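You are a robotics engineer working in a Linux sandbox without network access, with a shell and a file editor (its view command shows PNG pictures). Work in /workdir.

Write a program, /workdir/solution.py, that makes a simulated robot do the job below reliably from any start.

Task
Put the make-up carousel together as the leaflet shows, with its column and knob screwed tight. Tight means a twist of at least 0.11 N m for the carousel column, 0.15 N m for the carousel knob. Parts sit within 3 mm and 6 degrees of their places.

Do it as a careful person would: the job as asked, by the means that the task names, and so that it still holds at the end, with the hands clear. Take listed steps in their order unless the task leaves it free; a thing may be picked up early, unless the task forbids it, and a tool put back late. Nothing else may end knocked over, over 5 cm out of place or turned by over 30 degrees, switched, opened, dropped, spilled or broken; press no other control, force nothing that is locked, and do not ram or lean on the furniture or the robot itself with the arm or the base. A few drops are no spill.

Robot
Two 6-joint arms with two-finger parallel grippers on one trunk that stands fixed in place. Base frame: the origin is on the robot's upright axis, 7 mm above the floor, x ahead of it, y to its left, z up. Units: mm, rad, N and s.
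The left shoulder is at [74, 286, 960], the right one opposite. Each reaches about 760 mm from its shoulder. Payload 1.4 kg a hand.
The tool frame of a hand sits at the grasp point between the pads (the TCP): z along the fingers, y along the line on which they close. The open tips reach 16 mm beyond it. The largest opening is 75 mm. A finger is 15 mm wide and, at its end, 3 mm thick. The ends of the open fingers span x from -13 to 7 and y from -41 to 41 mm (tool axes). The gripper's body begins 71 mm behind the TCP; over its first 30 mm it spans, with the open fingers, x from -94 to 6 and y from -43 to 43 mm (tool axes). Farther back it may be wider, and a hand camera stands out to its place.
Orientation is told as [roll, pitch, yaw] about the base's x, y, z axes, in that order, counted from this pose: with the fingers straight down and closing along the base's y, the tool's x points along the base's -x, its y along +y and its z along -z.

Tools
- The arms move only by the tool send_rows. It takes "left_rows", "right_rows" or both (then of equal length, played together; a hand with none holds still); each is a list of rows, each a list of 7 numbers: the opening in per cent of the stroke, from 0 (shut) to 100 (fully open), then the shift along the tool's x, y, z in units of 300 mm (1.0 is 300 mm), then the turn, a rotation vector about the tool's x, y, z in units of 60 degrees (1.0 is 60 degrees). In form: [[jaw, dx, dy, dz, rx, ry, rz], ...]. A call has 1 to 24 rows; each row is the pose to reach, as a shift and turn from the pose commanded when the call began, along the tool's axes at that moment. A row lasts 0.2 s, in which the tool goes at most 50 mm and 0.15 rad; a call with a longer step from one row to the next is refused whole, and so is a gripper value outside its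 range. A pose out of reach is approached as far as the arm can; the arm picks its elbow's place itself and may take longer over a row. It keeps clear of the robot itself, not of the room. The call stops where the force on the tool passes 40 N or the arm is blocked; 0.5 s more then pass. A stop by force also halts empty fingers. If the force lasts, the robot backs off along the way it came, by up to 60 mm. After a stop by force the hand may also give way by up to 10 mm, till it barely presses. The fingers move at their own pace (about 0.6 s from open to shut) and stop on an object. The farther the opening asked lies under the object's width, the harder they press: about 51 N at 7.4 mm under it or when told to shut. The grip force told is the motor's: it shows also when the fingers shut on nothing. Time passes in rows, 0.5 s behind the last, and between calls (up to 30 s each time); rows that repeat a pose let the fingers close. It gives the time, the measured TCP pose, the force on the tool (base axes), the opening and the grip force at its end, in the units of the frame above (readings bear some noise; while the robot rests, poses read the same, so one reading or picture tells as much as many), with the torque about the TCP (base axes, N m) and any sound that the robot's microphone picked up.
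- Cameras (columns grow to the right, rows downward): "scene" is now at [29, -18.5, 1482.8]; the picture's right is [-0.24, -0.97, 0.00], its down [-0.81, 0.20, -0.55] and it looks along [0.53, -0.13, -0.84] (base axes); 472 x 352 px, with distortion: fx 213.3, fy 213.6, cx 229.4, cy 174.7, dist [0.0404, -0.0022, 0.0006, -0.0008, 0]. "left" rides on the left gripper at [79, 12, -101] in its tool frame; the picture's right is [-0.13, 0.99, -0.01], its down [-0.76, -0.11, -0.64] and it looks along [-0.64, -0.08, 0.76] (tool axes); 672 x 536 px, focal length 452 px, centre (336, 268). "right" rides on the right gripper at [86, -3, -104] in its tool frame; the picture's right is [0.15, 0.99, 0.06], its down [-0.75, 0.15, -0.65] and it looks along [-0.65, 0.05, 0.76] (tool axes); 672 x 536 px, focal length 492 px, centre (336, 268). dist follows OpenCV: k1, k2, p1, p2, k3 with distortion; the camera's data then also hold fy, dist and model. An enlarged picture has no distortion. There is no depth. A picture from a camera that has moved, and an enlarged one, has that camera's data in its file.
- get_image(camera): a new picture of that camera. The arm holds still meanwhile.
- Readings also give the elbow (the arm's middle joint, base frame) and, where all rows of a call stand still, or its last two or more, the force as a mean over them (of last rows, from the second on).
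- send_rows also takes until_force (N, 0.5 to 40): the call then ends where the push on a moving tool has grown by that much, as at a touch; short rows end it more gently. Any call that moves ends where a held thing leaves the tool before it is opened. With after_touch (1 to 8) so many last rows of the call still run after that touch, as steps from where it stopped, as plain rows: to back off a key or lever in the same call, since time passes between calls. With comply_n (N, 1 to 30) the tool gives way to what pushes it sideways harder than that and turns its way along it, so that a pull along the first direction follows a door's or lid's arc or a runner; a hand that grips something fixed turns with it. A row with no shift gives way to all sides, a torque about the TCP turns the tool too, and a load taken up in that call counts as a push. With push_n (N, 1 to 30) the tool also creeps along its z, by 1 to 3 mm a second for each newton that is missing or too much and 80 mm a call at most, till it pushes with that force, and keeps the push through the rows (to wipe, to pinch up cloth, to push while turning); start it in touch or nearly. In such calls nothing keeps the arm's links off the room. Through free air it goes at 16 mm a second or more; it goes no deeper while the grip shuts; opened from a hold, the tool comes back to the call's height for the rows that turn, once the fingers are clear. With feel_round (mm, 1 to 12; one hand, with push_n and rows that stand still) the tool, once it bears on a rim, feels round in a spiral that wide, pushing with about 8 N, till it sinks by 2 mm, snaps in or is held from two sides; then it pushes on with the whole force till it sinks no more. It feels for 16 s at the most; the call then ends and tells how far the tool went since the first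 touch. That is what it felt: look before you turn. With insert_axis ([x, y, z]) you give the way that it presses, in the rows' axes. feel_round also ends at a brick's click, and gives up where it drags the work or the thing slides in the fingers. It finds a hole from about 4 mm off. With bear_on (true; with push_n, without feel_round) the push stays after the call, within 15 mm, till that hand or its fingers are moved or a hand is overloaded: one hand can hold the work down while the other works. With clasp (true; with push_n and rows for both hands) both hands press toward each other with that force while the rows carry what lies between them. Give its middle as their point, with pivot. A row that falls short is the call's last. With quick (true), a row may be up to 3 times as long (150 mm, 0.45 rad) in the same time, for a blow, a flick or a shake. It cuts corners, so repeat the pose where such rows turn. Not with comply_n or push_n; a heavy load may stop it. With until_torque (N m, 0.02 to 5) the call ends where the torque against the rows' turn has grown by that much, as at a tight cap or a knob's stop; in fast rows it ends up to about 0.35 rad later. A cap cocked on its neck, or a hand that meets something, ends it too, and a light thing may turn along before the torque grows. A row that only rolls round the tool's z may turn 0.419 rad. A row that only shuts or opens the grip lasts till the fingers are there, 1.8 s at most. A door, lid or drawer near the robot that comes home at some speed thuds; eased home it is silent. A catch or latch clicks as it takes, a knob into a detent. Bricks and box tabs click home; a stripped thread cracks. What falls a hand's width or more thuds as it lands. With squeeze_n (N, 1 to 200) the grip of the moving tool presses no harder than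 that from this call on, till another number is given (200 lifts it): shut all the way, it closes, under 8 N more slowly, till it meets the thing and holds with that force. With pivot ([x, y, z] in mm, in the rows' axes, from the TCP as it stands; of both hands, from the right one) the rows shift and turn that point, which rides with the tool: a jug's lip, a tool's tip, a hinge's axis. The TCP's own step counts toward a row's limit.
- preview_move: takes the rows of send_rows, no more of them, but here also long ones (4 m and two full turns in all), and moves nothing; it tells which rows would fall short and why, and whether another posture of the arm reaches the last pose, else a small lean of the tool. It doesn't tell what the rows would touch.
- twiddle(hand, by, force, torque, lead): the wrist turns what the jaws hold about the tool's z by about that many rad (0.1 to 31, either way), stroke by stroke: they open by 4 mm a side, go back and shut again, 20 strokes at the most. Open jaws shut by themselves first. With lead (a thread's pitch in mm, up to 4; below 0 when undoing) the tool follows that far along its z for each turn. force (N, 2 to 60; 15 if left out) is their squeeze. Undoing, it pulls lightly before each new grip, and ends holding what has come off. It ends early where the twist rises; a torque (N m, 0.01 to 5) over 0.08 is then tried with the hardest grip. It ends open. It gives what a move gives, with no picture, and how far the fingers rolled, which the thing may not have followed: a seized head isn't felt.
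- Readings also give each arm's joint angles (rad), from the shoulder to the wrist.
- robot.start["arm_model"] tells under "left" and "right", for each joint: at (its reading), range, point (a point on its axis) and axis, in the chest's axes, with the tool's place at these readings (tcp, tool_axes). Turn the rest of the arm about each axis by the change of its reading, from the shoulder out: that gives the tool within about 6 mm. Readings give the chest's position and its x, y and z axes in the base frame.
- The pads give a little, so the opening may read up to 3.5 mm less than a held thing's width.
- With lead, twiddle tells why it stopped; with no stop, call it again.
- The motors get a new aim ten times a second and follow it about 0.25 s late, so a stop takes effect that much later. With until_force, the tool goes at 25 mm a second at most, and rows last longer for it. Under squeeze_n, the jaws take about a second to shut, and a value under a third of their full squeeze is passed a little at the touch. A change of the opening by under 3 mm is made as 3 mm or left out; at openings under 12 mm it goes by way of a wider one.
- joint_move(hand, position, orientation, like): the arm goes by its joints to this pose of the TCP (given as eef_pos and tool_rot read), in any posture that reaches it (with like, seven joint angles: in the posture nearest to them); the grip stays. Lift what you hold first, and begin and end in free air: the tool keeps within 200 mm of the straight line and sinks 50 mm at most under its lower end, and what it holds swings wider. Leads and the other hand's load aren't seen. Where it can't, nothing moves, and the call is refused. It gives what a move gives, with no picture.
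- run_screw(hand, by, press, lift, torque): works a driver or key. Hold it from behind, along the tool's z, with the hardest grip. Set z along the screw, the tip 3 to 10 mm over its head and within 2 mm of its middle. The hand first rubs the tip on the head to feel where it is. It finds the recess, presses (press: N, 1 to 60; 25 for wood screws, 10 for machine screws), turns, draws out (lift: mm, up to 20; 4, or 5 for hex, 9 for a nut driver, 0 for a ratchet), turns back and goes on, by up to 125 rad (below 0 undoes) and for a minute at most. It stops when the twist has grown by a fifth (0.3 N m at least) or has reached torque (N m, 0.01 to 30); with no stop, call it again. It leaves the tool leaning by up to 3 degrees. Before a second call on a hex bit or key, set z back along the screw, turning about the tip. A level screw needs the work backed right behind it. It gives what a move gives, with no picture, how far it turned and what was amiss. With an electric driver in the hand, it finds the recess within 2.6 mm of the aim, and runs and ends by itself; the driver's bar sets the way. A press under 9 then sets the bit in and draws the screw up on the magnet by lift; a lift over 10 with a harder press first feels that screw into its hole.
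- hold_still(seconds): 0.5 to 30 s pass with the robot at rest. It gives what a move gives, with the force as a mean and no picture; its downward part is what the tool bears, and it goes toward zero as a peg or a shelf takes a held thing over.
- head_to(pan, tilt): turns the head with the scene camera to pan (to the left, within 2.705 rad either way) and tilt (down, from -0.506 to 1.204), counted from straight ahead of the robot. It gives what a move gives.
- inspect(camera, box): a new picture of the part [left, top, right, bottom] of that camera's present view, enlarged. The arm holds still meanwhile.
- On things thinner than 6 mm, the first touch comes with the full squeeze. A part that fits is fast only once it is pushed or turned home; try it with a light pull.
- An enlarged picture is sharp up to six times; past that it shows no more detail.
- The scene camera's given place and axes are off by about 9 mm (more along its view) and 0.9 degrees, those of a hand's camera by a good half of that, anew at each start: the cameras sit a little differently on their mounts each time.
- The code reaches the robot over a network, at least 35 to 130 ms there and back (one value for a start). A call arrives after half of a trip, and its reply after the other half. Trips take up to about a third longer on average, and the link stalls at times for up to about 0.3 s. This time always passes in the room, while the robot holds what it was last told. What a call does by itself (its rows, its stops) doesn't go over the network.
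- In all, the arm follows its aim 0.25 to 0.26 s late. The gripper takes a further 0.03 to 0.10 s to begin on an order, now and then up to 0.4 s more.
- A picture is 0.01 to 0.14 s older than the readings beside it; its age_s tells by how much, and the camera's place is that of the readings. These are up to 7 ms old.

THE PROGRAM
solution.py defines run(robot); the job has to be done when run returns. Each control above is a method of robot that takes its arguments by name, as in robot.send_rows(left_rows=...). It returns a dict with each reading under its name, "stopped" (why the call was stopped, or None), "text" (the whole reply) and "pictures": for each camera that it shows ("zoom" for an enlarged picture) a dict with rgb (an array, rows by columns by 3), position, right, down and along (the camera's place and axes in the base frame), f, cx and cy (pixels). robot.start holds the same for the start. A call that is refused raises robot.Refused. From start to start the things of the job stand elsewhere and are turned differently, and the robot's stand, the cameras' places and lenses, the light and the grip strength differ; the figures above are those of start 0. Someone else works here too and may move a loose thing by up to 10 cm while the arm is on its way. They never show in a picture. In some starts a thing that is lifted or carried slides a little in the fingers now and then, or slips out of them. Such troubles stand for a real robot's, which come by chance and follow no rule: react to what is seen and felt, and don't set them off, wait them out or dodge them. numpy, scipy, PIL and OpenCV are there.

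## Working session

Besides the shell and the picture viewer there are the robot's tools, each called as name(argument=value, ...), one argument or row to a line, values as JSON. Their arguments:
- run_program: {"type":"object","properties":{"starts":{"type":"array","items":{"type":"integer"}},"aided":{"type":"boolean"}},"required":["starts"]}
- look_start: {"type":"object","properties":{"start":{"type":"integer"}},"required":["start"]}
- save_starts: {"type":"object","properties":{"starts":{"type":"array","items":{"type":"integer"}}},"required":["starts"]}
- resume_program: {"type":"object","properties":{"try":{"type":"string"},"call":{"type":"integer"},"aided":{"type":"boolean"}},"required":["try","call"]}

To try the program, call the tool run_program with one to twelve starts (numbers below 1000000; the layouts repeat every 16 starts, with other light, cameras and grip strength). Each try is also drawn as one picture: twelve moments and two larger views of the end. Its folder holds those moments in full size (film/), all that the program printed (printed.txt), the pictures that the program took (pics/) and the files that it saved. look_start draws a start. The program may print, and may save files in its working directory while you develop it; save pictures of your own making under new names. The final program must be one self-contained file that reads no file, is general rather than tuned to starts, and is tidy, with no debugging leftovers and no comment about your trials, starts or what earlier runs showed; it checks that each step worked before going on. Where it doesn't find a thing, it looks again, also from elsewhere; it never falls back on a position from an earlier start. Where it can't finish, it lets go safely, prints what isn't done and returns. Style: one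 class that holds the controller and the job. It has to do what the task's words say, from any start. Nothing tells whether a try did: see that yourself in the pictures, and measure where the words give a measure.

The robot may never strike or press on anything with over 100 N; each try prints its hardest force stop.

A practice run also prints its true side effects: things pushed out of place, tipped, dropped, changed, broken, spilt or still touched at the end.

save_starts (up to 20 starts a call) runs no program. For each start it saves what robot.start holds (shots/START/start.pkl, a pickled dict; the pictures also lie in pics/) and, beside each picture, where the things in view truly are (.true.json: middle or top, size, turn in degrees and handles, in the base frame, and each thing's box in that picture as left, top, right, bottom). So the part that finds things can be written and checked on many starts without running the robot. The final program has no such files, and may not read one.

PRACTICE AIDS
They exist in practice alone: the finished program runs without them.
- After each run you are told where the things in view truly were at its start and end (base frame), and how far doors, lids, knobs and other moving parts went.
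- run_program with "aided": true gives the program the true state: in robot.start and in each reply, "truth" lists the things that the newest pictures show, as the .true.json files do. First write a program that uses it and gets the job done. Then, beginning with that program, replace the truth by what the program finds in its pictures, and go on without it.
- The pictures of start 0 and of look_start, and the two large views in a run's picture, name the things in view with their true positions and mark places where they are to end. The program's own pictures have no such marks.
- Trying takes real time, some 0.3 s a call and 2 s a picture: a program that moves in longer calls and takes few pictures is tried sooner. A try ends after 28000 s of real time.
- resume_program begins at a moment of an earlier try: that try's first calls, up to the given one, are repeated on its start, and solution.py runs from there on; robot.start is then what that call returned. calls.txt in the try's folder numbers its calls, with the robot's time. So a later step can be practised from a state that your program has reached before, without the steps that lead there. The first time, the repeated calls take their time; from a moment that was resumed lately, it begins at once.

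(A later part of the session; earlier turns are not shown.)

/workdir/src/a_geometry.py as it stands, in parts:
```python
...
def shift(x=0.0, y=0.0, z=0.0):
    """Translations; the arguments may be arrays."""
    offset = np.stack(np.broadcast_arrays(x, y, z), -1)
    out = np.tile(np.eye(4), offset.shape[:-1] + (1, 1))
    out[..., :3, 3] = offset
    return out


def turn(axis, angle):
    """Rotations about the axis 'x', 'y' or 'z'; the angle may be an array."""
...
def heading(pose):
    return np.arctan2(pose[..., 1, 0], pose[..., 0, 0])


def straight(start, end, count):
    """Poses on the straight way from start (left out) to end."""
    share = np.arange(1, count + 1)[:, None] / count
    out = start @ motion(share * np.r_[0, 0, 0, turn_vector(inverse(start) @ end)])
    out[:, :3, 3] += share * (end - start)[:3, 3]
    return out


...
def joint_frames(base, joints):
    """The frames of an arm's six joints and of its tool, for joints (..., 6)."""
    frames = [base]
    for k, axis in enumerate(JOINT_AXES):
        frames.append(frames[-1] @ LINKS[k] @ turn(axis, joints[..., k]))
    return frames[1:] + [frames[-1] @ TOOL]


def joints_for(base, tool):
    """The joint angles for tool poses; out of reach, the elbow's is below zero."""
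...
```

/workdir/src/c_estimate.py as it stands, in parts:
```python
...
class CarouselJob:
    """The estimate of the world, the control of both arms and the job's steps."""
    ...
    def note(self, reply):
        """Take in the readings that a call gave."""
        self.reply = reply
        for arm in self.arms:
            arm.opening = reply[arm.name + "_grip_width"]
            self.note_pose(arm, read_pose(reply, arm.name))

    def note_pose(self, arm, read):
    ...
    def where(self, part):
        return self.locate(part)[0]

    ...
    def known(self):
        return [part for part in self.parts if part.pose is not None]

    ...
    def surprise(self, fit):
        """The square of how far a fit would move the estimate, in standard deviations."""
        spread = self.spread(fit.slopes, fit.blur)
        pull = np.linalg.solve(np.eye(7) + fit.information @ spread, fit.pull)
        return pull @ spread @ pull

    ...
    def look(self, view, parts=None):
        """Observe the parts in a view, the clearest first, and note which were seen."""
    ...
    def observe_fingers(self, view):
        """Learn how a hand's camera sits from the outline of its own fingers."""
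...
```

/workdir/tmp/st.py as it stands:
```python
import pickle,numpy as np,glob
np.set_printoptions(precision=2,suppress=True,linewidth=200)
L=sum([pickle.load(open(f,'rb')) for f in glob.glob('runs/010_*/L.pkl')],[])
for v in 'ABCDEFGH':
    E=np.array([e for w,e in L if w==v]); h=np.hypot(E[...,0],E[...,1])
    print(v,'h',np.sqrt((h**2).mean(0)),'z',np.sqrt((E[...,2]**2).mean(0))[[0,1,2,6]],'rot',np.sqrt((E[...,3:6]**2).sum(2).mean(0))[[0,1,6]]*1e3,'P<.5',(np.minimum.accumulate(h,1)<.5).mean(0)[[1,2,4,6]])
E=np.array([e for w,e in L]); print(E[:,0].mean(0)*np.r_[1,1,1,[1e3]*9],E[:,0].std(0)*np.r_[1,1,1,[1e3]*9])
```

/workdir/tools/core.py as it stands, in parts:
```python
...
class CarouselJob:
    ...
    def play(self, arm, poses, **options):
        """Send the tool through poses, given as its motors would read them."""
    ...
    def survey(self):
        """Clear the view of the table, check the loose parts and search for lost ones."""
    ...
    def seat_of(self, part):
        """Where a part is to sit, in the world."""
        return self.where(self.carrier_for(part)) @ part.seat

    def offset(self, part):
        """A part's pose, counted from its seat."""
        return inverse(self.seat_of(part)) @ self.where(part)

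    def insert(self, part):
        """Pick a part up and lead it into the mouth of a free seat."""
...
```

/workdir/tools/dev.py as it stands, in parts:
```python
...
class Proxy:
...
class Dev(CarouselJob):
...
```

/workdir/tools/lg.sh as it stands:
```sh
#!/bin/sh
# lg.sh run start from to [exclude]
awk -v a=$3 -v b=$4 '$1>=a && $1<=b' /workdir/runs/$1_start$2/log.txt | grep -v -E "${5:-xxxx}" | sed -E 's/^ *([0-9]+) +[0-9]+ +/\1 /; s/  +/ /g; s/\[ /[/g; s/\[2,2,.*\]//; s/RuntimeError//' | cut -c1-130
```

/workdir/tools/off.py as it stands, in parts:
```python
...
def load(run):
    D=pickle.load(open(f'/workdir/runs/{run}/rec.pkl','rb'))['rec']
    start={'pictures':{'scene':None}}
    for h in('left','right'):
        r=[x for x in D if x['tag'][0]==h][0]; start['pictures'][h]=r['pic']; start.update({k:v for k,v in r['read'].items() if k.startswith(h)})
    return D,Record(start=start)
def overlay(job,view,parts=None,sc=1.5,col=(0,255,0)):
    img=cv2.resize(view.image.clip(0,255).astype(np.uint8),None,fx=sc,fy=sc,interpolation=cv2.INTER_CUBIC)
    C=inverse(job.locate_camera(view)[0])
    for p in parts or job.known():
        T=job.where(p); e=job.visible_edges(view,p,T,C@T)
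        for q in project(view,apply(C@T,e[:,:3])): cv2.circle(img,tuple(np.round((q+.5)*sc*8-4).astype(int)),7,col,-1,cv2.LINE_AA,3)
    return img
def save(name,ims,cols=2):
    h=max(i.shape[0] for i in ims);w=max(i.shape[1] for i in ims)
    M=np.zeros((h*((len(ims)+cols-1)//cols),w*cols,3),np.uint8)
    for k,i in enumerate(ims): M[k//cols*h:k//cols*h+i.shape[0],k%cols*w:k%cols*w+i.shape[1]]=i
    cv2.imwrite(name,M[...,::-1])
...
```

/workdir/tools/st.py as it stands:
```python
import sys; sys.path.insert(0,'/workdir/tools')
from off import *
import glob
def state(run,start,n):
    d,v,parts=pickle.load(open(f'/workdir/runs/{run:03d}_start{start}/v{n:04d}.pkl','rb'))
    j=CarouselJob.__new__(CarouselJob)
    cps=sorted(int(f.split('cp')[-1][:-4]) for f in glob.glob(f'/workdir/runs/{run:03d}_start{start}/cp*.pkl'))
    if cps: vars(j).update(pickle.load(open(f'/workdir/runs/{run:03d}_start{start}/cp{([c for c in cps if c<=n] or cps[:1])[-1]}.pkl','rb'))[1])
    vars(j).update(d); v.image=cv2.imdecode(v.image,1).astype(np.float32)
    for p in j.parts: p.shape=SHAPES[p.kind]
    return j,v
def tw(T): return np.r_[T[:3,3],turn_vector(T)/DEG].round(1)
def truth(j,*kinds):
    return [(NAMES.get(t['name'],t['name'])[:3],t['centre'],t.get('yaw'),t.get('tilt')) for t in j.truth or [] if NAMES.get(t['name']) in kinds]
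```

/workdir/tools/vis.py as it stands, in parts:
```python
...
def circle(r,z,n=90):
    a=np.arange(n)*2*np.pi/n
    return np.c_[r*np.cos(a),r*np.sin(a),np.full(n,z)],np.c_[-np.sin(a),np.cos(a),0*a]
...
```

```bash
cd /workdir && python -u tmp/g8.py | sed 's/np.float64//g; s/  */ /g; s/[()]//g' | head -30
```

```text
0 None [0. 0. 0. 0. 0. 0.] [740.63 1.06] 0
1 'l', 1.4, 4.9, 3.0, 2.0 [18. -3. 2. 0. 14. 0.] [735.67 1.06] 8
2 'l', 2.3, 5.6, 2.0, 0.0 [19. -5. 1. 3. 27. 0.] [730.76 1.08] 12
3 'l', 0.9, 7.2, 1.0, 3.0 [21. -5. -0. 5. 7. 0.] [732.09 1.08] 15
4 'l', 1.8, 9.0, 3.0, 4.0 [21. -7. 1. 6. 19. 0.] [739.79 1.06] 14
5 'l', 1.1, 3.0, 1.0, 1.0 [24. -8. -0. 8. 9. 0.] [744.02 1.05] 16
6 'l', 2.2, 0.6, 1.0, 1.0 [23. -9. -0. 8. 7. 0.] [743.91 1.05] 20
7 'r', 1.6, 12.3, 6.0, 1.0 [ 26. -11. 1. 7. 7. 0.] [742.56 1.05] 22
8 'r', 2.3, 6.7, 5.0, 0.0 [ 28. -12. 1. 7. 9. 0.] [740.66 1.05] 22
9 'r', 1.0, 2.4, 3.0, 0.0 [ 29. -13. 1. 7. 9. 0.] [740.71 1.05] 21
10 'r', 2.3, 1.5, 4.0, 0.0 [ 28. -13. 1. 7. 9. 0.] [740.57 1.05] 22
11 'r', 1.0, 0.8, 3.0, 0.0 [ 28. -13. 1. 7. 9. 0.] [740.96 1.05] 22
12 'r', 0.9, 1.6, 6.0, 0.0 [ 27. -13. 1. 7. 9. 0.] [741.19 1.05] 23
13 None [ 30. -18. 3. 7. 14. 0.] [738.69 1.05] 28
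14 'l', 0.7, 7.0, 7.0, 1.0 [ 30. -18. 6. 4. 6. 6.] [741.05 1.05] 33
15 'l', 0.9, 3.7, 8.0, 0.0 [ 31. -18. 6. 4. 5. 8.] [741.52 1.05] 34
16 'l', 0.8, 6.5, 11.0, 0.0 [ 32. -19. 3. 2. 7. 16.] [738.97 1.05] 40
17 'l', 0.8, 6.5, 11.0, 0.0 [ 32. -19. 3. 2. 7. 16.] [738.97 1.05] 40
18 'l', 0.8, 6.5, 11.0, 0.0 [ 32. -19. 3. 2. 7. 16.] [738.97 1.05] 40
19 'l', 0.4, 2.9, 9.0, 0.0 [ 31. -20. 3. 0. 3. 21.] [739.57 1.05] 46
20 'l', 0.4, 2.9, 9.0, 0.0 [ 31. -20. 3. 0. 3. 21.] [739.57 1.05] 46
21 'l', 0.6, 6.6, 9.0, 0.0 [ 32. -21. 3. 1. 4. 32.] [738.91 1.05] 52
24 'l', 0.9, 1.9, 7.0, 0.0 [ 33. -18. 1. -1. 0. 34.] [737.61 1.06] 61
30 'l', 0.3, 4.4, 8.0, 0.0 [ 34. -17. 1. -1. -2. 36.] [738.68 1.06] 66
36 'l', 0.6, 0.4, 7.0, 0.0 [ 35. -15. 1. -2. -2. 36.] [740.05 1.05] 67
19, 10, 0, 0, 0.15 2.16 6.3 [307. 0.] [10, 18] [ 20. 2. -1. -7. -9. -18.]
42 'l', 0.4, 1.1, 7.0, 0.0 [ 37. -15. 2. -1. -2. 34.] [741.79 1.05] 63
48 'l', 0.9, 1.1, 7.0, 0.0 [ 38. -14. 1. -1. -3. 34.] [741.1 1.05] 64
54 'l', 0.4, 0.9, 8.0, 0.0 [ 39. -11. 1. -2. -6. 30.] [740.51 1.05] 63
19, 11, 0, 0, 0.15 2.57 6.6 [261. 2.] [64, 12] [ 39. -11. 1. -1. -5. 30.]
```

```bash
cd /workdir && tools/lg.sh 019 11 0 47 | grep look; cat > tmp/g10.py <<'E'
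import sys; sys.path.insert(0,'tools')
from st import *
run,s=19,11
j=CarouselJob(Record(start=pickle.load(open(f'shots/{s}/start.pkl','rb')))); ims=[]
ob=CarouselJob.observe
def obs(self,v,p):
    f=self.fit(v,p); su=f and self.surprise(f); r=ob(self,v,p)
    if r is not None and v.arm: print('  ',p.kind,r,round(f.score,2),len(f.edges),round(su,1),j.state[:2],(j.state[j.arms[0].base_slot]*[1,1,1,1e3,1e3,1e3]).round())
    return r
CarouselJob.observe=obs
for k,f in enumerate(sorted(glob.glob(f'runs/{run:03d}_start{s}/v0*.pkl'))[:3]):
    d,v,_=pickle.load(open(f,'rb')); v.image=cv2.imdecode(v.image,1).astype(np.float32)
    for a_,b in zip(j.arms,d['arms']):
        a_.opening=b.opening; a_.mount=b.mount; j.note_pose(a_,b.read)
        if v.arm is b: v.arm=a_
    if v.arm:
        print(k,j.observe_fingers(v)); j.look(v); ims.append(overlay(j,v,sc=1))
    else:
        j.table_view=lambda: v; j.park=lambda a:0; j.survey(); print(j.state[:8],np.sqrt(np.diag(j.covariance))[:8])
save('tmp/a.png',ims)
E
python tmp/g10.py| sed 's/  */ /g'
```

```text
9 look H 
11 look l 16.1 rin77(10.6,0d) low59(15.7,0d) kno59(10.8,1d) cup66(14.6,0d)
13 look l 3.3 low64(1.3,0d) cup71(1.4,0d)
16 look l 4.9 foo65(4.2,0d) rin65(3.3,0d) div76(6.3,1d) upp69(4.6,0d) kno55(3.1,0d)
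18 look l 2.8 foo53 low!14 upp48(2.1,0d) cup65 cup80
21 look l 0.6 low!9 cup87
24 look l 0.3 low!15 cup70
28 look r 11.7 foo62(4.4,0d) rin68(4.3,0d) low!14(4.7,0d) div64(4.3,0d) col62(4.8,0d) kno57(4.3,0d) cup54(4.4,0d) cup55(4.0,5d)
30 look r 2.6 foo60(1.3,0d) rin62(1.4,0d) col65(1.4,0d) upp56(1.7,0d) kno61(1.2,0d)
33 look r 4.7 foo69(1.5,0d) rin66(1.6,0d) div45(3.3,0d) div50(4.7,1d) div55(5.0,2d) div53(3.1,0d) div53(1.6,1d) kno60(1.6,0d)
35 look r 1.7 foo60 rin67 div55 div56 div67 col68 kno61(1.8,6d)
38 look r 0.7 foo69(1.2,0d) rin57(1.3,0d) div57(1.5,0d) kno53
40 look r 2.9 foo67(2.8,0d) rin75(2.4,0d) div59(2.4,0d) col61(3.0,0d) upp50(2.7,0d) kno58(1.6,4d) cup72(2.0,0d)
47 look H foo67(1.7,0d) rin60(1.3,0d) low!11(2.0,0d) div79(1.3,0d) div69(1.4,0d) div67(1.7,0d) div66 div62(1.4,0d) col69(1.7,0d) u
[741.23 1.05 -0.01 0.45 1.75 0.01 0. 0. ] [9.33 0.02 4.98 4.95 7.8 0. 0. 0.01]
1 True
 lower tier True 0.56 173 10.6 [745.03 1.04] [13. 4. 2. -0. -0. 0.]
 knob True 0.57 111 1.5 [746.31 1.04] [13. 4. 2. -0. -1. 0.]
 ring True 0.76 70 3.2 [745.04 1.04] [14. 5. 2. 0. 0. 0.]
 cup True 0.66 84 3.7 [745.29 1.04] [15. 5. 2. 1. -2. 0.]
2 True
 lower tier True 0.63 363 3.1 [746.57 1.04] [16. 5. 1. -1. -6. 0.]
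 cup True 0.7 125 1.1 [746.57 1.04] [17. 4. 1. -2. -8. 0.]
```

View /workdir/tmp/a.png

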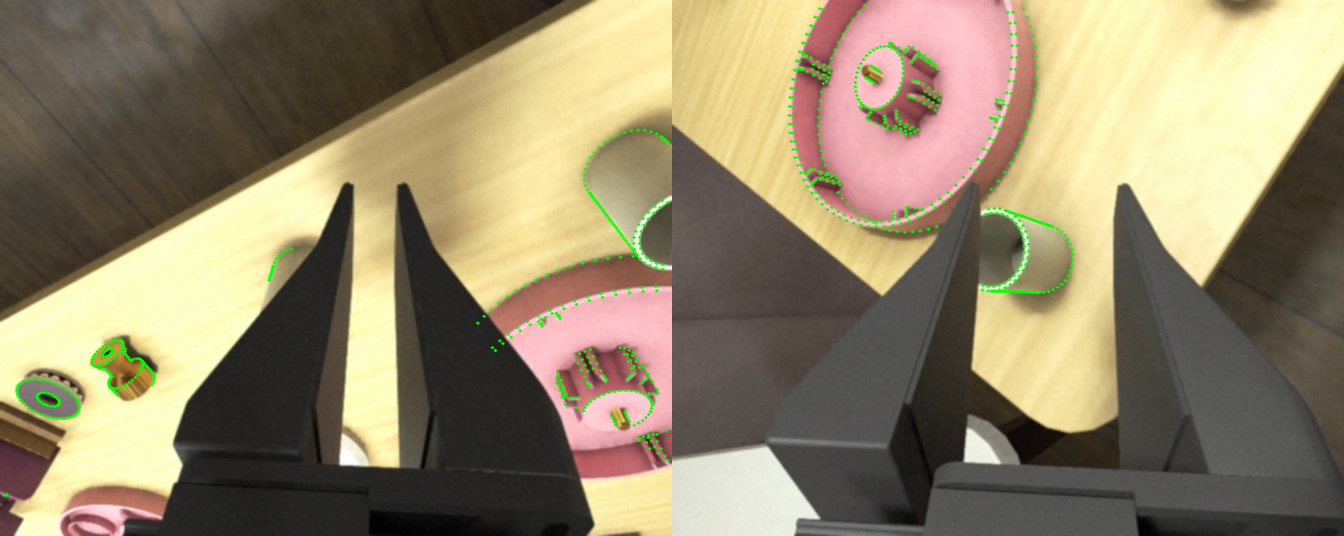

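```bash
cd /workdir && cat > tools/ins.py <<'E'
import sys,glob,re
for f in sorted(glob.glob(f'/workdir/runs/{sys.argv[1]}_start*/log.txt')):
    t=''
    for l in open(f):
        w=l.split()
        if len(w)<3: continue
        if w[2]=='lay_on': t+=' '+w[3][:3]+':'
        if w[2]=='offset' and w[3]!='sits':
            v=[float(x) for x in re.findall(r'-?[\d.]+',l[l.index('['):])]
            t+=('%.0f'%v[2] if len(sys.argv)<3 else '(%.0f,%.0f,%.0f)'%tuple(v[:3]))+','
        if w[2]=='wiggle': t+='w'
    print(f.split('/')[-2],t.replace('-0','0'))
E
python tools/ins.py 017 v | cut -c1-700
```

```text
017_start0  rin:(0,0,26),(0,0,26),(1,0,-1), low:(0,0,18),(0,0,18),(0,0,0), div:(-1,0,16),(-1,0,16),(-1,0,-1), div:(1,0,19),(1,0,19),(1,0,1), div:(0,-1,22),w(1,1,15),(1,1,15),(1,0,1), div:(-1,-3,26),w(-1,-3,26),w(0,-4,26),(-2,0,17),(-2,0,17),(-2,0,2),w div:(-2,-1,22),w(-4,-1,18),(-4,-1,18),(-4,-1,13),w div:(0,-1,18),(0,-1,18),(0,-1,-1), col:(1,-2,11),w(2,0,6),(2,0,6),(2,-1,5), upp:(0,0,19),(0,0,19),(0,0,1), kno:(0,0,9),(0,0,9),(3,0,9),w
017_start1  rin:(-1,1,30),(-1,1,30),(0,1,-1), low: low: low: low: low: low:
017_start10  rin:(0,0,27),(0,0,27),(-1,0,-2), low:(0,1,17),(0,1,17),(0,1,0), div:(-1,0,14),(-1,0,14),(0,0,-1), div:(1,-1,17),(1,-1,17),(1,-2,-1), div:(1,2,23),w(1,2,22),w(0,2,9),(0,2,9),(1,1,3),w div:(2,0,15),(2,0,15),(2,0,-1), div:(0,3,23),w(0,3,23),w(0,3,23),(0,3,23),w(0,3,23),w(0,4,23),(0,1,19),w(-1,0,13),(-1,0,13),(-2,1,10),w div:(-1,4,20),w(-1,4,20),w(-1,5,14),(-1,5,14),(-2,6,7),w div:(-2,1,13),(-2,1,13),(-1,0,0), div:(0,3,22),w(1,4,22),w(3,6,22),(0,1,15),(0,1,15),(0,1,-2), col:(2,0,8),w(2,0,3),(2,0,3),(3,0,3), upp: upp: upp: upp: upp:(1,0,15),(1,0,15),(2,2,1), kno:(0,0,7),(0,0,7),(2,0,7),
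017_start11  rin:(0,0,28),(0,0,28),(-1,0,0), low:(0,1,16),(0,1,16),(0,1,-2), div:(2,2,23),w(2,3,23),w(3,4,23),(4,2,18),(4,2,18),(4,1,0), div:(1,-1,18),(1,-1,18),(2,-1,0), div:(-1,1,16),(-1,1,16),(1,0,1), div:(0,0,17),(0,0,17),(1,0,-1), div:(1,1,16),(1,1,16),(2,1,0), div: div:(1,0,15),(1,0,15),(1,0,0), col:(2,0,6),(2,0,6),(2,0,4), upp:(0,0,20),(0,0,20),(2,0,2), kno:(2,-2,12),w(2,-2,12),w(2,-1,8),(2,-1,8),(2,-1,8),w
017_start6  rin:(0,-3,35),w(0,-1,27),(0,-1,27),(0,-1,0), low:(0,0,19),(0,0,19),(0,0,0), low: low: low: low:
017_start9  rin:(1,1,29),(1,1,29),(1,1,-1), low:(0,0,18),(0,0,18),(-1,0,0), div:(2,1,19),(2,1,19),(1,1,1), div:(4,0,22),w(3,0,21),w(4,0,20),(1,0,16),(1,0,16),(2,1,1), div:(0,1,16),(0,1,16),(1,1,-1), div:(1,0,16),(1,0,16),(1,0,0), div:(0,0,15),(0,0,15),(0,0,1), div: div: div: div: div: div:
```

```bash
cd /workdir && cat > solution.py <<'E'
import sys; sys.path.insert(0,'/workdir/tools')
from dev import *
def run(robot):
    s=Dev(Proxy(robot)); R=np.random.default_rng(1); D=[]
    s.note(s.robot.head_to(pan=2,tilt=-.4))
    for arm in s.arms:
        s.play(arm,[shift(170,560*arm.side,1000)@turn('z',65*DEG*arm.side)@TOOL_DOWN] if 0 else joint_frames(arm.base,np.linspace(arm.joints,[1.1*arm.side,.1,1.5,1.5,0,0],12))[-1])
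    for arm in s.arms:
      for k,(x,y,yaw,tilt) in enumerate(((430,0,-30,10),(520,40,20,35),(380,250,60,0))):
        P=shift(x,y*arm.side,890)@turn('z',yaw*DEG*arm.side)@TOOL_DOWN@turn('y',-tilt*DEG)
        s.play(arm,joint_frames(arm.base,np.linspace(arm.joints,joints_for(arm.base,P),16))[-1])
        q0=joints_for(arm.base,P); sc=np.array([.012,.012,.012,.03,.03,.03]); u=np.zeros(6); vel=np.zeros(6)
        for i in range(36):
            vel=np.where(R.random(6)<.3,R.normal(size=6),vel)-.15*u*(abs(u)>2); u=(u+vel*.6).clip(-3,3)
            b=arm.joints; s.play(arm,straight(arm.aim,joint_frames(arm.base,q0+u*sc)[-1],1+i%2*2))
            D.append((arm.side,k,b,joints_for(arm.base,arm.aim),arm.joints,s.reply[arm.name+'_joint angles'],'out of reach' in s.reply['text']))
      s.play(arm,joint_frames(arm.base,np.linspace(arm.joints,[1.1*arm.side,.1,1.5,1.5,0,0],16))[-1])
    pickle.dump(D,open('D.pkl','wb'))
E
```

```text
(no output)
```

run_program(
  starts=[10,11,23],
  aided=true,
)

```text
start 10: the program ran to its end; ended at 247 s after 227 calls; force stops 0; side effects: none; picture: runs/020_start10/film.png
truly, at the start (base frame, mm): carousel foot middle [555.0, 28.0, 760.0], turned -96.0 degrees; ball ring middle [380.0, 83.0, 742.0], turned 167.0 degrees; lower carousel tier middle [585.0, 235.0, 760.0], turned -76.0 degrees; carousel divider middle [536.0, -226.0, 769.0], turned 0.0 degrees; carousel divider middle [560.0, -244.0, 769.0], turned -167.0 degrees; carousel divider middle [516.0, -270.0, 769.0], turned -171.0 degrees; carousel divider middle [512.0, -317.0, 769.0], turned 1.0 degrees; carousel divider middle [520.0, -370.0, 769.0], turned -179.0 degrees; carousel divider middle [537.0, -390.0, 769.0], turned 0.0 degrees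; upper carousel tier middle [778.0, -203.0, 747.0], turned -141.0 degrees; brush cup middle [406.0, 297.0, 766.0], turned 80.0 degrees; brush cup middle [385.0, 182.0, 766.0], turned -160.0 degrees; brush cup middle [552.0, 375.0, 766.0], turned 13.0 degrees; carousel column middle [550.0, -120.0, 752.0], turned -168.0 degrees; carousel knob middle [711.0, 41.0, 750.0], turned -35.0 degrees; pink gift box right front ear middle [473.0, -641.0, 739.0], turned to -0.0 degrees (shut 90.0, open 0.0)
truly, at the end (base frame, mm): carousel foot middle [555.0, 28.0, 760.0], turned -96.0 degrees; ball ring middle [380.0, 83.0, 742.0], turned 167.0 degrees; lower carousel tier middle [585.0, 235.0, 760.0], turned -76.0 degrees; carousel divider middle [536.0, -226.0, 769.0], turned 0.0 degrees; carousel divider middle [560.0, -244.0, 769.0], turned -167.0 degrees; brush cup middle [406.0, 297.0, 766.0], turned 80.0 degrees; brush cup middle [385.0, 182.0, 766.0], turned -160.0 degrees; brush cup middle [552.0, 375.0, 766.0], turned 13.0 degrees; carousel column middle [550.0, -120.0, 752.0], turned -168.0 degrees; carousel knob middle [711.0, 41.0, 750.0], turned -35.0 degrees; boxed mascara middle [557.0, -466.0, 748.0], turned 41.0 degrees; pink gift box right side middle [480.0, -748.0, 739.0], turned to 0.0 degrees (shut 90.0, open 0.0)
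truly, parts that move: pink gift box right front ear turns from 90 (shut) to 0 (open) degrees: -0 at the start, -0 to -0 on the way, -0 at the end; pink gift box right side turns from 90 (shut) to 0 (open) degrees: 0 at the start, 0 to 0 on the way, 0 at the end

start 11: the program ran to its end; ended at 252 s after 227 calls; force stops 0; side effects: none; picture: runs/020_start11/film.png
truly, at the start (base frame, mm): carousel foot middle [638.0, -33.0, 766.0], turned -80.0 degrees; ball ring middle [470.0, -156.0, 747.0], turned 55.0 degrees; lower carousel tier middle [634.0, 237.0, 766.0], turned -110.0 degrees; carousel divider middle [491.0, -220.0, 775.0], turned 19.0 degrees; carousel divider middle [479.0, -271.0, 775.0], turned -168.0 degrees; carousel divider middle [508.0, -307.0, 775.0], turned -163.0 degrees; carousel divider middle [526.0, -320.0, 775.0], turned -161.0 degrees; carousel divider middle [534.0, -341.0, 775.0], turned -170.0 degrees; upper carousel tier middle [671.0, -259.0, 751.0], turned 154.0 degrees; brush cup middle [486.0, 287.0, 772.0], turned -33.0 degrees; brush cup middle [664.0, 89.0, 772.0], turned 175.0 degrees; brush cup middle [464.0, 97.0, 772.0], turned -39.0 degrees; carousel column middle [749.0, -47.0, 756.0], turned 64.0 degrees; carousel knob middle [472.0, -68.0, 755.0], turned 170.0 degrees; divider holder middle [520.0, -303.0, 752.0], turned -71.0 degrees; bamboo tray middle [432.0, 702.0, 758.0], turned -45.0 degrees
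truly, at the end (base frame, mm): carousel foot middle [638.0, -33.0, 766.0], turned -80.0 degrees; lower carousel tier middle [634.0, 237.0, 766.0], turned -110.0 degrees; brush cup middle [486.0, 287.0, 772.0], turned -33.0 degrees; brush cup middle [464.0, 97.0, 772.0], turned -39.0 degrees; carousel column middle [749.0, -47.0, 756.0], turned 64.0 degrees; bamboo tray middle [432.0, 702.0, 758.0], turned -45.0 degrees; boxed mascara middle [509.0, -579.0, 751.0], turned 41.0 degrees
truly, parts that move: pink gift box right front ear turns from 90 (shut) to 0 (open) degrees: -0 at the start, -0 to -0 on the way, -0 at the end

start 23: the program ran to its end; ended at 258 s after 227 calls; force stops 0; side effects: none; picture: runs/020_start23/film.png
truly, at the start (base frame, mm): carousel foot middle [675.0, -159.0, 766.0], turned 88.0 degrees; ball ring middle [449.0, -200.0, 747.0], turned -110.0 degrees; lower carousel tier middle [643.0, 90.0, 766.0], turned -92.0 degrees; carousel divider middle [448.0, -298.0, 776.0], turned 167.0 degrees; carousel divider middle [430.0, -344.0, 776.0], turned 178.0 degrees; carousel divider middle [432.0, -367.0, 776.0], turned 167.0 degrees; carousel divider middle [422.0, -387.0, 776.0], turned 170.0 degrees; carousel divider middle [416.0, -421.0, 776.0], turned -9.0 degrees; carousel divider middle [409.0, -471.0, 776.0], turned -13.0 degrees; upper carousel tier middle [597.0, -381.0, 752.0], turned -3.0 degrees; brush cup middle [565.0, 200.0, 772.0], turned 25.0 degrees; brush cup middle [471.0, 54.0, 772.0], turned 27.0 degrees; brush cup middle [406.0, 108.0, 772.0], turned -128.0 degrees; carousel column middle [469.0, -115.0, 757.0], turned -71.0 degrees; carousel knob middle [479.0, 138.0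, 755.0], turned -154.0 degrees; divider holder middle [428.0, -384.0, 753.0], turned -103.0 degrees
truly, at the end (base frame, mm): lower carousel tier middle [643.0, 90.0, 766.0], turned -92.0 degrees; carousel divider middle [409.0, -471.0, 776.0], turned -13.0 degrees; carousel knob middle [479.0, 138.0, 755.0], turned -154.0 degrees; bamboo tray middle [425.0, 607.0, 758.0], turned -47.0 degrees; boxed mascara middle [446.0, -599.0, 751.0], turned -52.0 degrees; divider holder middle [428.0, -384.0, 753.0], turned -103.0 degrees; pink gift box right front ear middle [435.0, -783.0, 743.0], turned to -0.0 degrees (shut 90.0, open 0.0)
truly, parts that move: pink gift box right front ear turns from 90 (shut) to 0 (open) degrees: -0 at the start, -0 to -0 on the way, -0 at the end
```

```bash
cd /workdir && cat > tmp/f1.py <<'E'
import sys; sys.path.insert(0,'tools')
from off import *
img=np.full((4*230,6*250,3),255,np.uint8)
for r,(s,side) in enumerate(((10,1),(10,-1),(11,-1),(23,1))):
    D=[d for d in pickle.load(open(f'runs/020_start{s}/D.pkl','rb')) if d[0]==side]; print(sum(d[-1] for d in D))
    for j in range(6):
        sc=4000 if j<3 else 2000; c=np.array([j*250+125,r*230+115])
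        for t in (-2,-1,0,1,2): cv2.line(img,(c[0]-110,c[1]+t*40),(c[0]+110,c[1]+t*40),(215,)*3)
        cv2.line(img,(c[0],c[1]-100),(c[0],c[1]+100),(215,)*3)
        for _,k,b,a,q,_,_ in D: cv2.circle(img,(int(c[0]+np.clip((q-b)[j]*sc*1.5,-120,120)),int(c[1]-(a-q)[j]*sc)),2,((255,0,0),(0,150,0),(0,0,255))[k],-1)
cv2.imwrite('tmp/a.png',img)
E
python tmp/f1.py
```

```text
0
0
0
0
```

View /workdir/tmp/a.png

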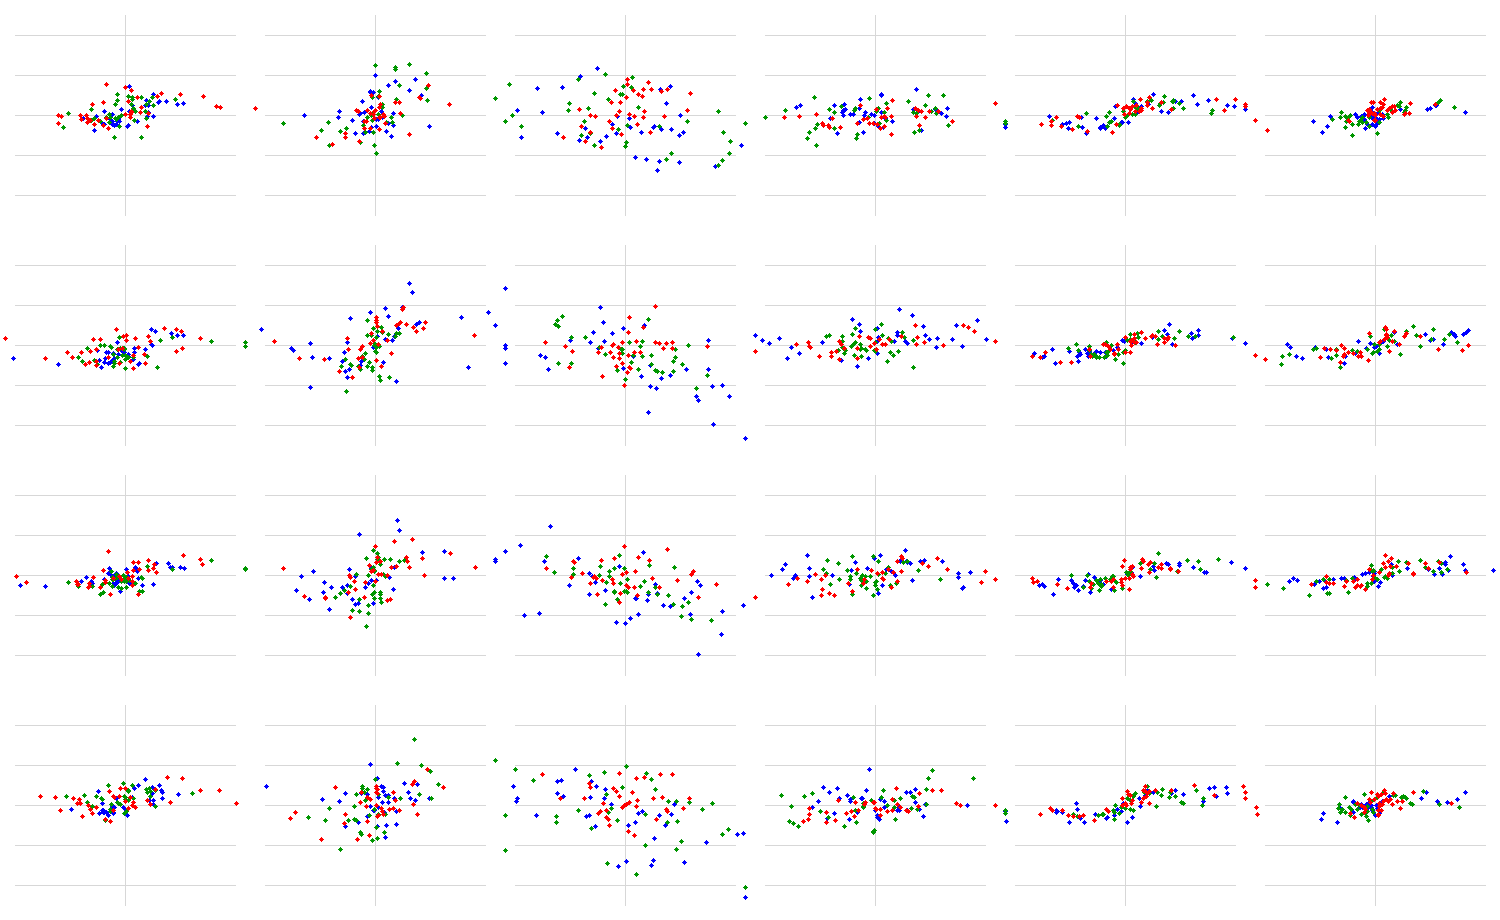

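```bash
cd /workdir && cat > tmp/f2.py <<'E'
import sys; sys.path.insert(0,'tools')
from off import *
X=[];Y=[];Q=[];N=[]
for s in (10,11,23):
    D=pickle.load(open(f'runs/020_start{s}/D.pkl','rb'))
    for i,d in enumerate(D):
        if i%36<4: continue
        _,k,b,a,q,_,_=d; p=D[i-1]; pp=D[i-2]
        X.append([a-p[3],p[3]-b,p[3]-pp[3],pp[3]-pp[4]]); Y.append(q-b); Q.append(q); N.append(i%2)
X,Y,Q,N=map(np.array,(X,Y,Q,N))
def tcp(e,Q): 
    d=(joint_frames(np.eye(4),Q+e)[-1]-joint_frames(np.eye(4),Q)[-1]); return (turn('z',-Q[:,0])@d)[:,:3,3].std(0)
for n in (0,1):
    x,y,q=X[N==n],Y[N==n],Q[N==n]; print('rows',1+2*n,'step',tcp(x[:,0],q),'keep lag',tcp(y-x[:,0],q),'zero lag',tcp(y-x[:,0]-x[:,1],q))
    for m in (2,4):
        A=x[:,:m].reshape(len(x),-1); W=np.linalg.lstsq(A,y,rcond=None)[0]; print(m,tcp(y-A@W,q))
    print(W.T[:4].reshape(4,4,6)[:,:,:4].reshape(4,-1))
E
python tmp/f2.py
```

```text
rows 1 step [4.37 3.71 3.47] keep lag [1.02 1.07 1.92] zero lag [1.14 1.27 2.31]
2 [0.71 0.82 1.05]
4 [0.71 0.76 1.01]
[[ 0.78  0.04 -0.03  0.01  0.62  0.03 -0.02 -0.03  0.06 -0.02  0.07  0.   -0.26 -0.01  0.02  0.03]
 [-0.01  0.43 -0.04  0.    0.18  0.48  0.15  0.13 -0.07 -0.06  0.07 -0.02 -0.15  0.02 -0.08  0.  ]
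 [ 0.02  0.05  0.73  0.02 -0.26 -0.19  0.27 -0.39  0.15  0.22  0.14  0.03  0.22  0.02 -0.01 -0.07]
 [-0.04 -0.04 -0.01  0.86  0.2   0.14  0.2   0.95 -0.1  -0.17 -0.01 -0.03 -0.28 -0.02  0.03  0.07]]
rows 3 step [4.49 3.86 3.14] keep lag [1.05 1.16 1.75] zero lag [1.04 1.21 2.1 ]
2 [0.68 0.71 1.15]
4 [0.67 0.69 1.09]
[[ 0.79 -0.03  0.02 -0.01  0.61 -0.05 -0.05  0.    0.02  0.06  0.05  0.   -0.08 -0.01  0.04  0.09]
 [-0.02  0.58 -0.02 -0.02  0.01  0.45 -0.01  0.13  0.01  0.22 -0.08  0.   -0.1  -0.06  0.01 -0.05]
 [-0.05 -0.01  0.81  0.07 -0.19 -0.17  0.68 -0.16  0.15  0.02  0.15 -0.01 -0.03  0.16 -0.23 -0.07]
 [ 0.04  0.01  0.02  0.84  0.22  0.02 -0.03  0.88 -0.15  0.07 -0.11  0.01 -0.01 -0.13  0.09 -0.04]]
```

```bash
cd /workdir && tools/lg.sh 017 10 262 312 | sed 's/ cup[0-9]*//g; s/ col[0-9]*//g' | cut -c1-100; python - <<'E'
import sys; sys.path.insert(0,'/workdir/tools')
from st import *
for n in range(262,312):
    try: j,v=state(17,10,n)
    except: continue
    p=[p for p in j.known() if p.arm]
    if p and p[0].seat is not None and v.arm: p=p[0]; print(n,p.arm.joints,tw(j.offset(p)),round((heading(j.seat_of(p))-p.arm.joints[0])/DEG))
E
```

```text
262 settled 1 [0.9 -0. -0.9] 0.6d lag [-2. 1. -2.] room 0.56
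263 look r 0.5 low65 div69 div*61 div67 div79
264 look H div*67 low68
270 settled 5 [-0.7 2. -0.3] 0.5d lag [1. -0. -1.] room 0.59
271 offset insert [0.4 3. 23.1 0.4 0.4 0.2]
271 wiggle right 3
272 offset insert [0.2 3.1 23.2 0.7 0.5 0.3]
272 wiggle right 6
273 offset insert [-0.2 3.4 23.2 1. 0.6 0.2]
275 look r 0.4 low65 div66 div*64(1.8,2d) div66
276 look H div*76 low69
278 settled 1 [1.4 -0.3 -0.7] 0.5d lag [-1. 1. 3.] room 0.54
279 look r 0.3 low65 div65 div*62 div66 div77
280 look H div*69 low69
283 settled 2 [-1. 0.7 0.4] 0.1d lag [1. 1. 3.] room 0.57
284 offset insert [-0.5 3.1 22.7 0.6 -0.3 0.1]
284 wiggle right 3
285 offset insert [-0.3 3.3 22.9 0.6 -0.2 0.3]
285 wiggle right 6
286 offset insert [0.2 4.1 23.3 1.2 -0.2 0.1]
288 look r 0.2 low66 div66 div*65 div64
289 look H div*75 low69
291 settled 1 [-0.5 -0.8 -0.6] 0.6d lag [1. 2. 3.] room 0.54
292 look r 0.5 low64 div66 div*61 div68
293 look H div*73 low70
298 settled 4 [-0.5 0.5 -0.4] 0.4d lag [1. -0. 1.] room 0.59
299 offset insert [-0.3 1.2 19.1 0.6 -0.5 -0. ]
299 wiggle right 3
300 offset insert [-1. 0.1 13.4 0.5 -0.1 0.3]
300 offset lay_on [-1. 0.1 13.4 0.5 -0.1 0.3]
301 offset lay_on [-2.1 1.3 10.3 0.7 0.1 0.3]
301 wiggle right 4
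302 let_go divider [386.9 -22.3 28.6]  lower tier
307 look r 0.2 low64 div59 div!34 div56 div67 div73
307 check_seat divider right 0
308 look H low67 div!40 div64
310 look r 3.1 low67 div69 div56(11.0,22d) div67 div55 div63
310 offset sits [9.7 5.1 0.6 -2.8 0.5 -22.3]
312 look r 0.9 low51 div54 div!36 div67Traceback (most recent call last):
  File "<stdin>", line 7, in <module>
  File "/workdir/tools/core.py", line 1721, in offset
    return inverse(self.seat_of(part)) @ self.where(part)
                                         ~~~~~~~~~~^^^^^^
  File "/workdir/tools/core.py", line 828, in where
    return self.locate(part)[0]
           ~~~~~~~~~~~^^^^^^
  File "/workdir/tools/core.py", line 824, in locate
    carrier, slopes = self.locate_carrier(part)
                      ~~~~~~~~~~~~~~~~~~~^^^^^^
  File "/workdir/tools/core.py", line 818, in locate_carrier
    return self.locate_hand(part.arm)
           ~~~~~~~~~~~~~~~~^^^^^^^^^^
  File "/workdir/tools/core.py", line 801, in locate_hand
    twist, twist_slopes = base_error(arm.joints, self.state[arm.base_slot])
                                                            ^^^^^^^^^^^^^
AttributeError: 'types.SimpleNamespace' object has no attribute 'base_slot'
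```

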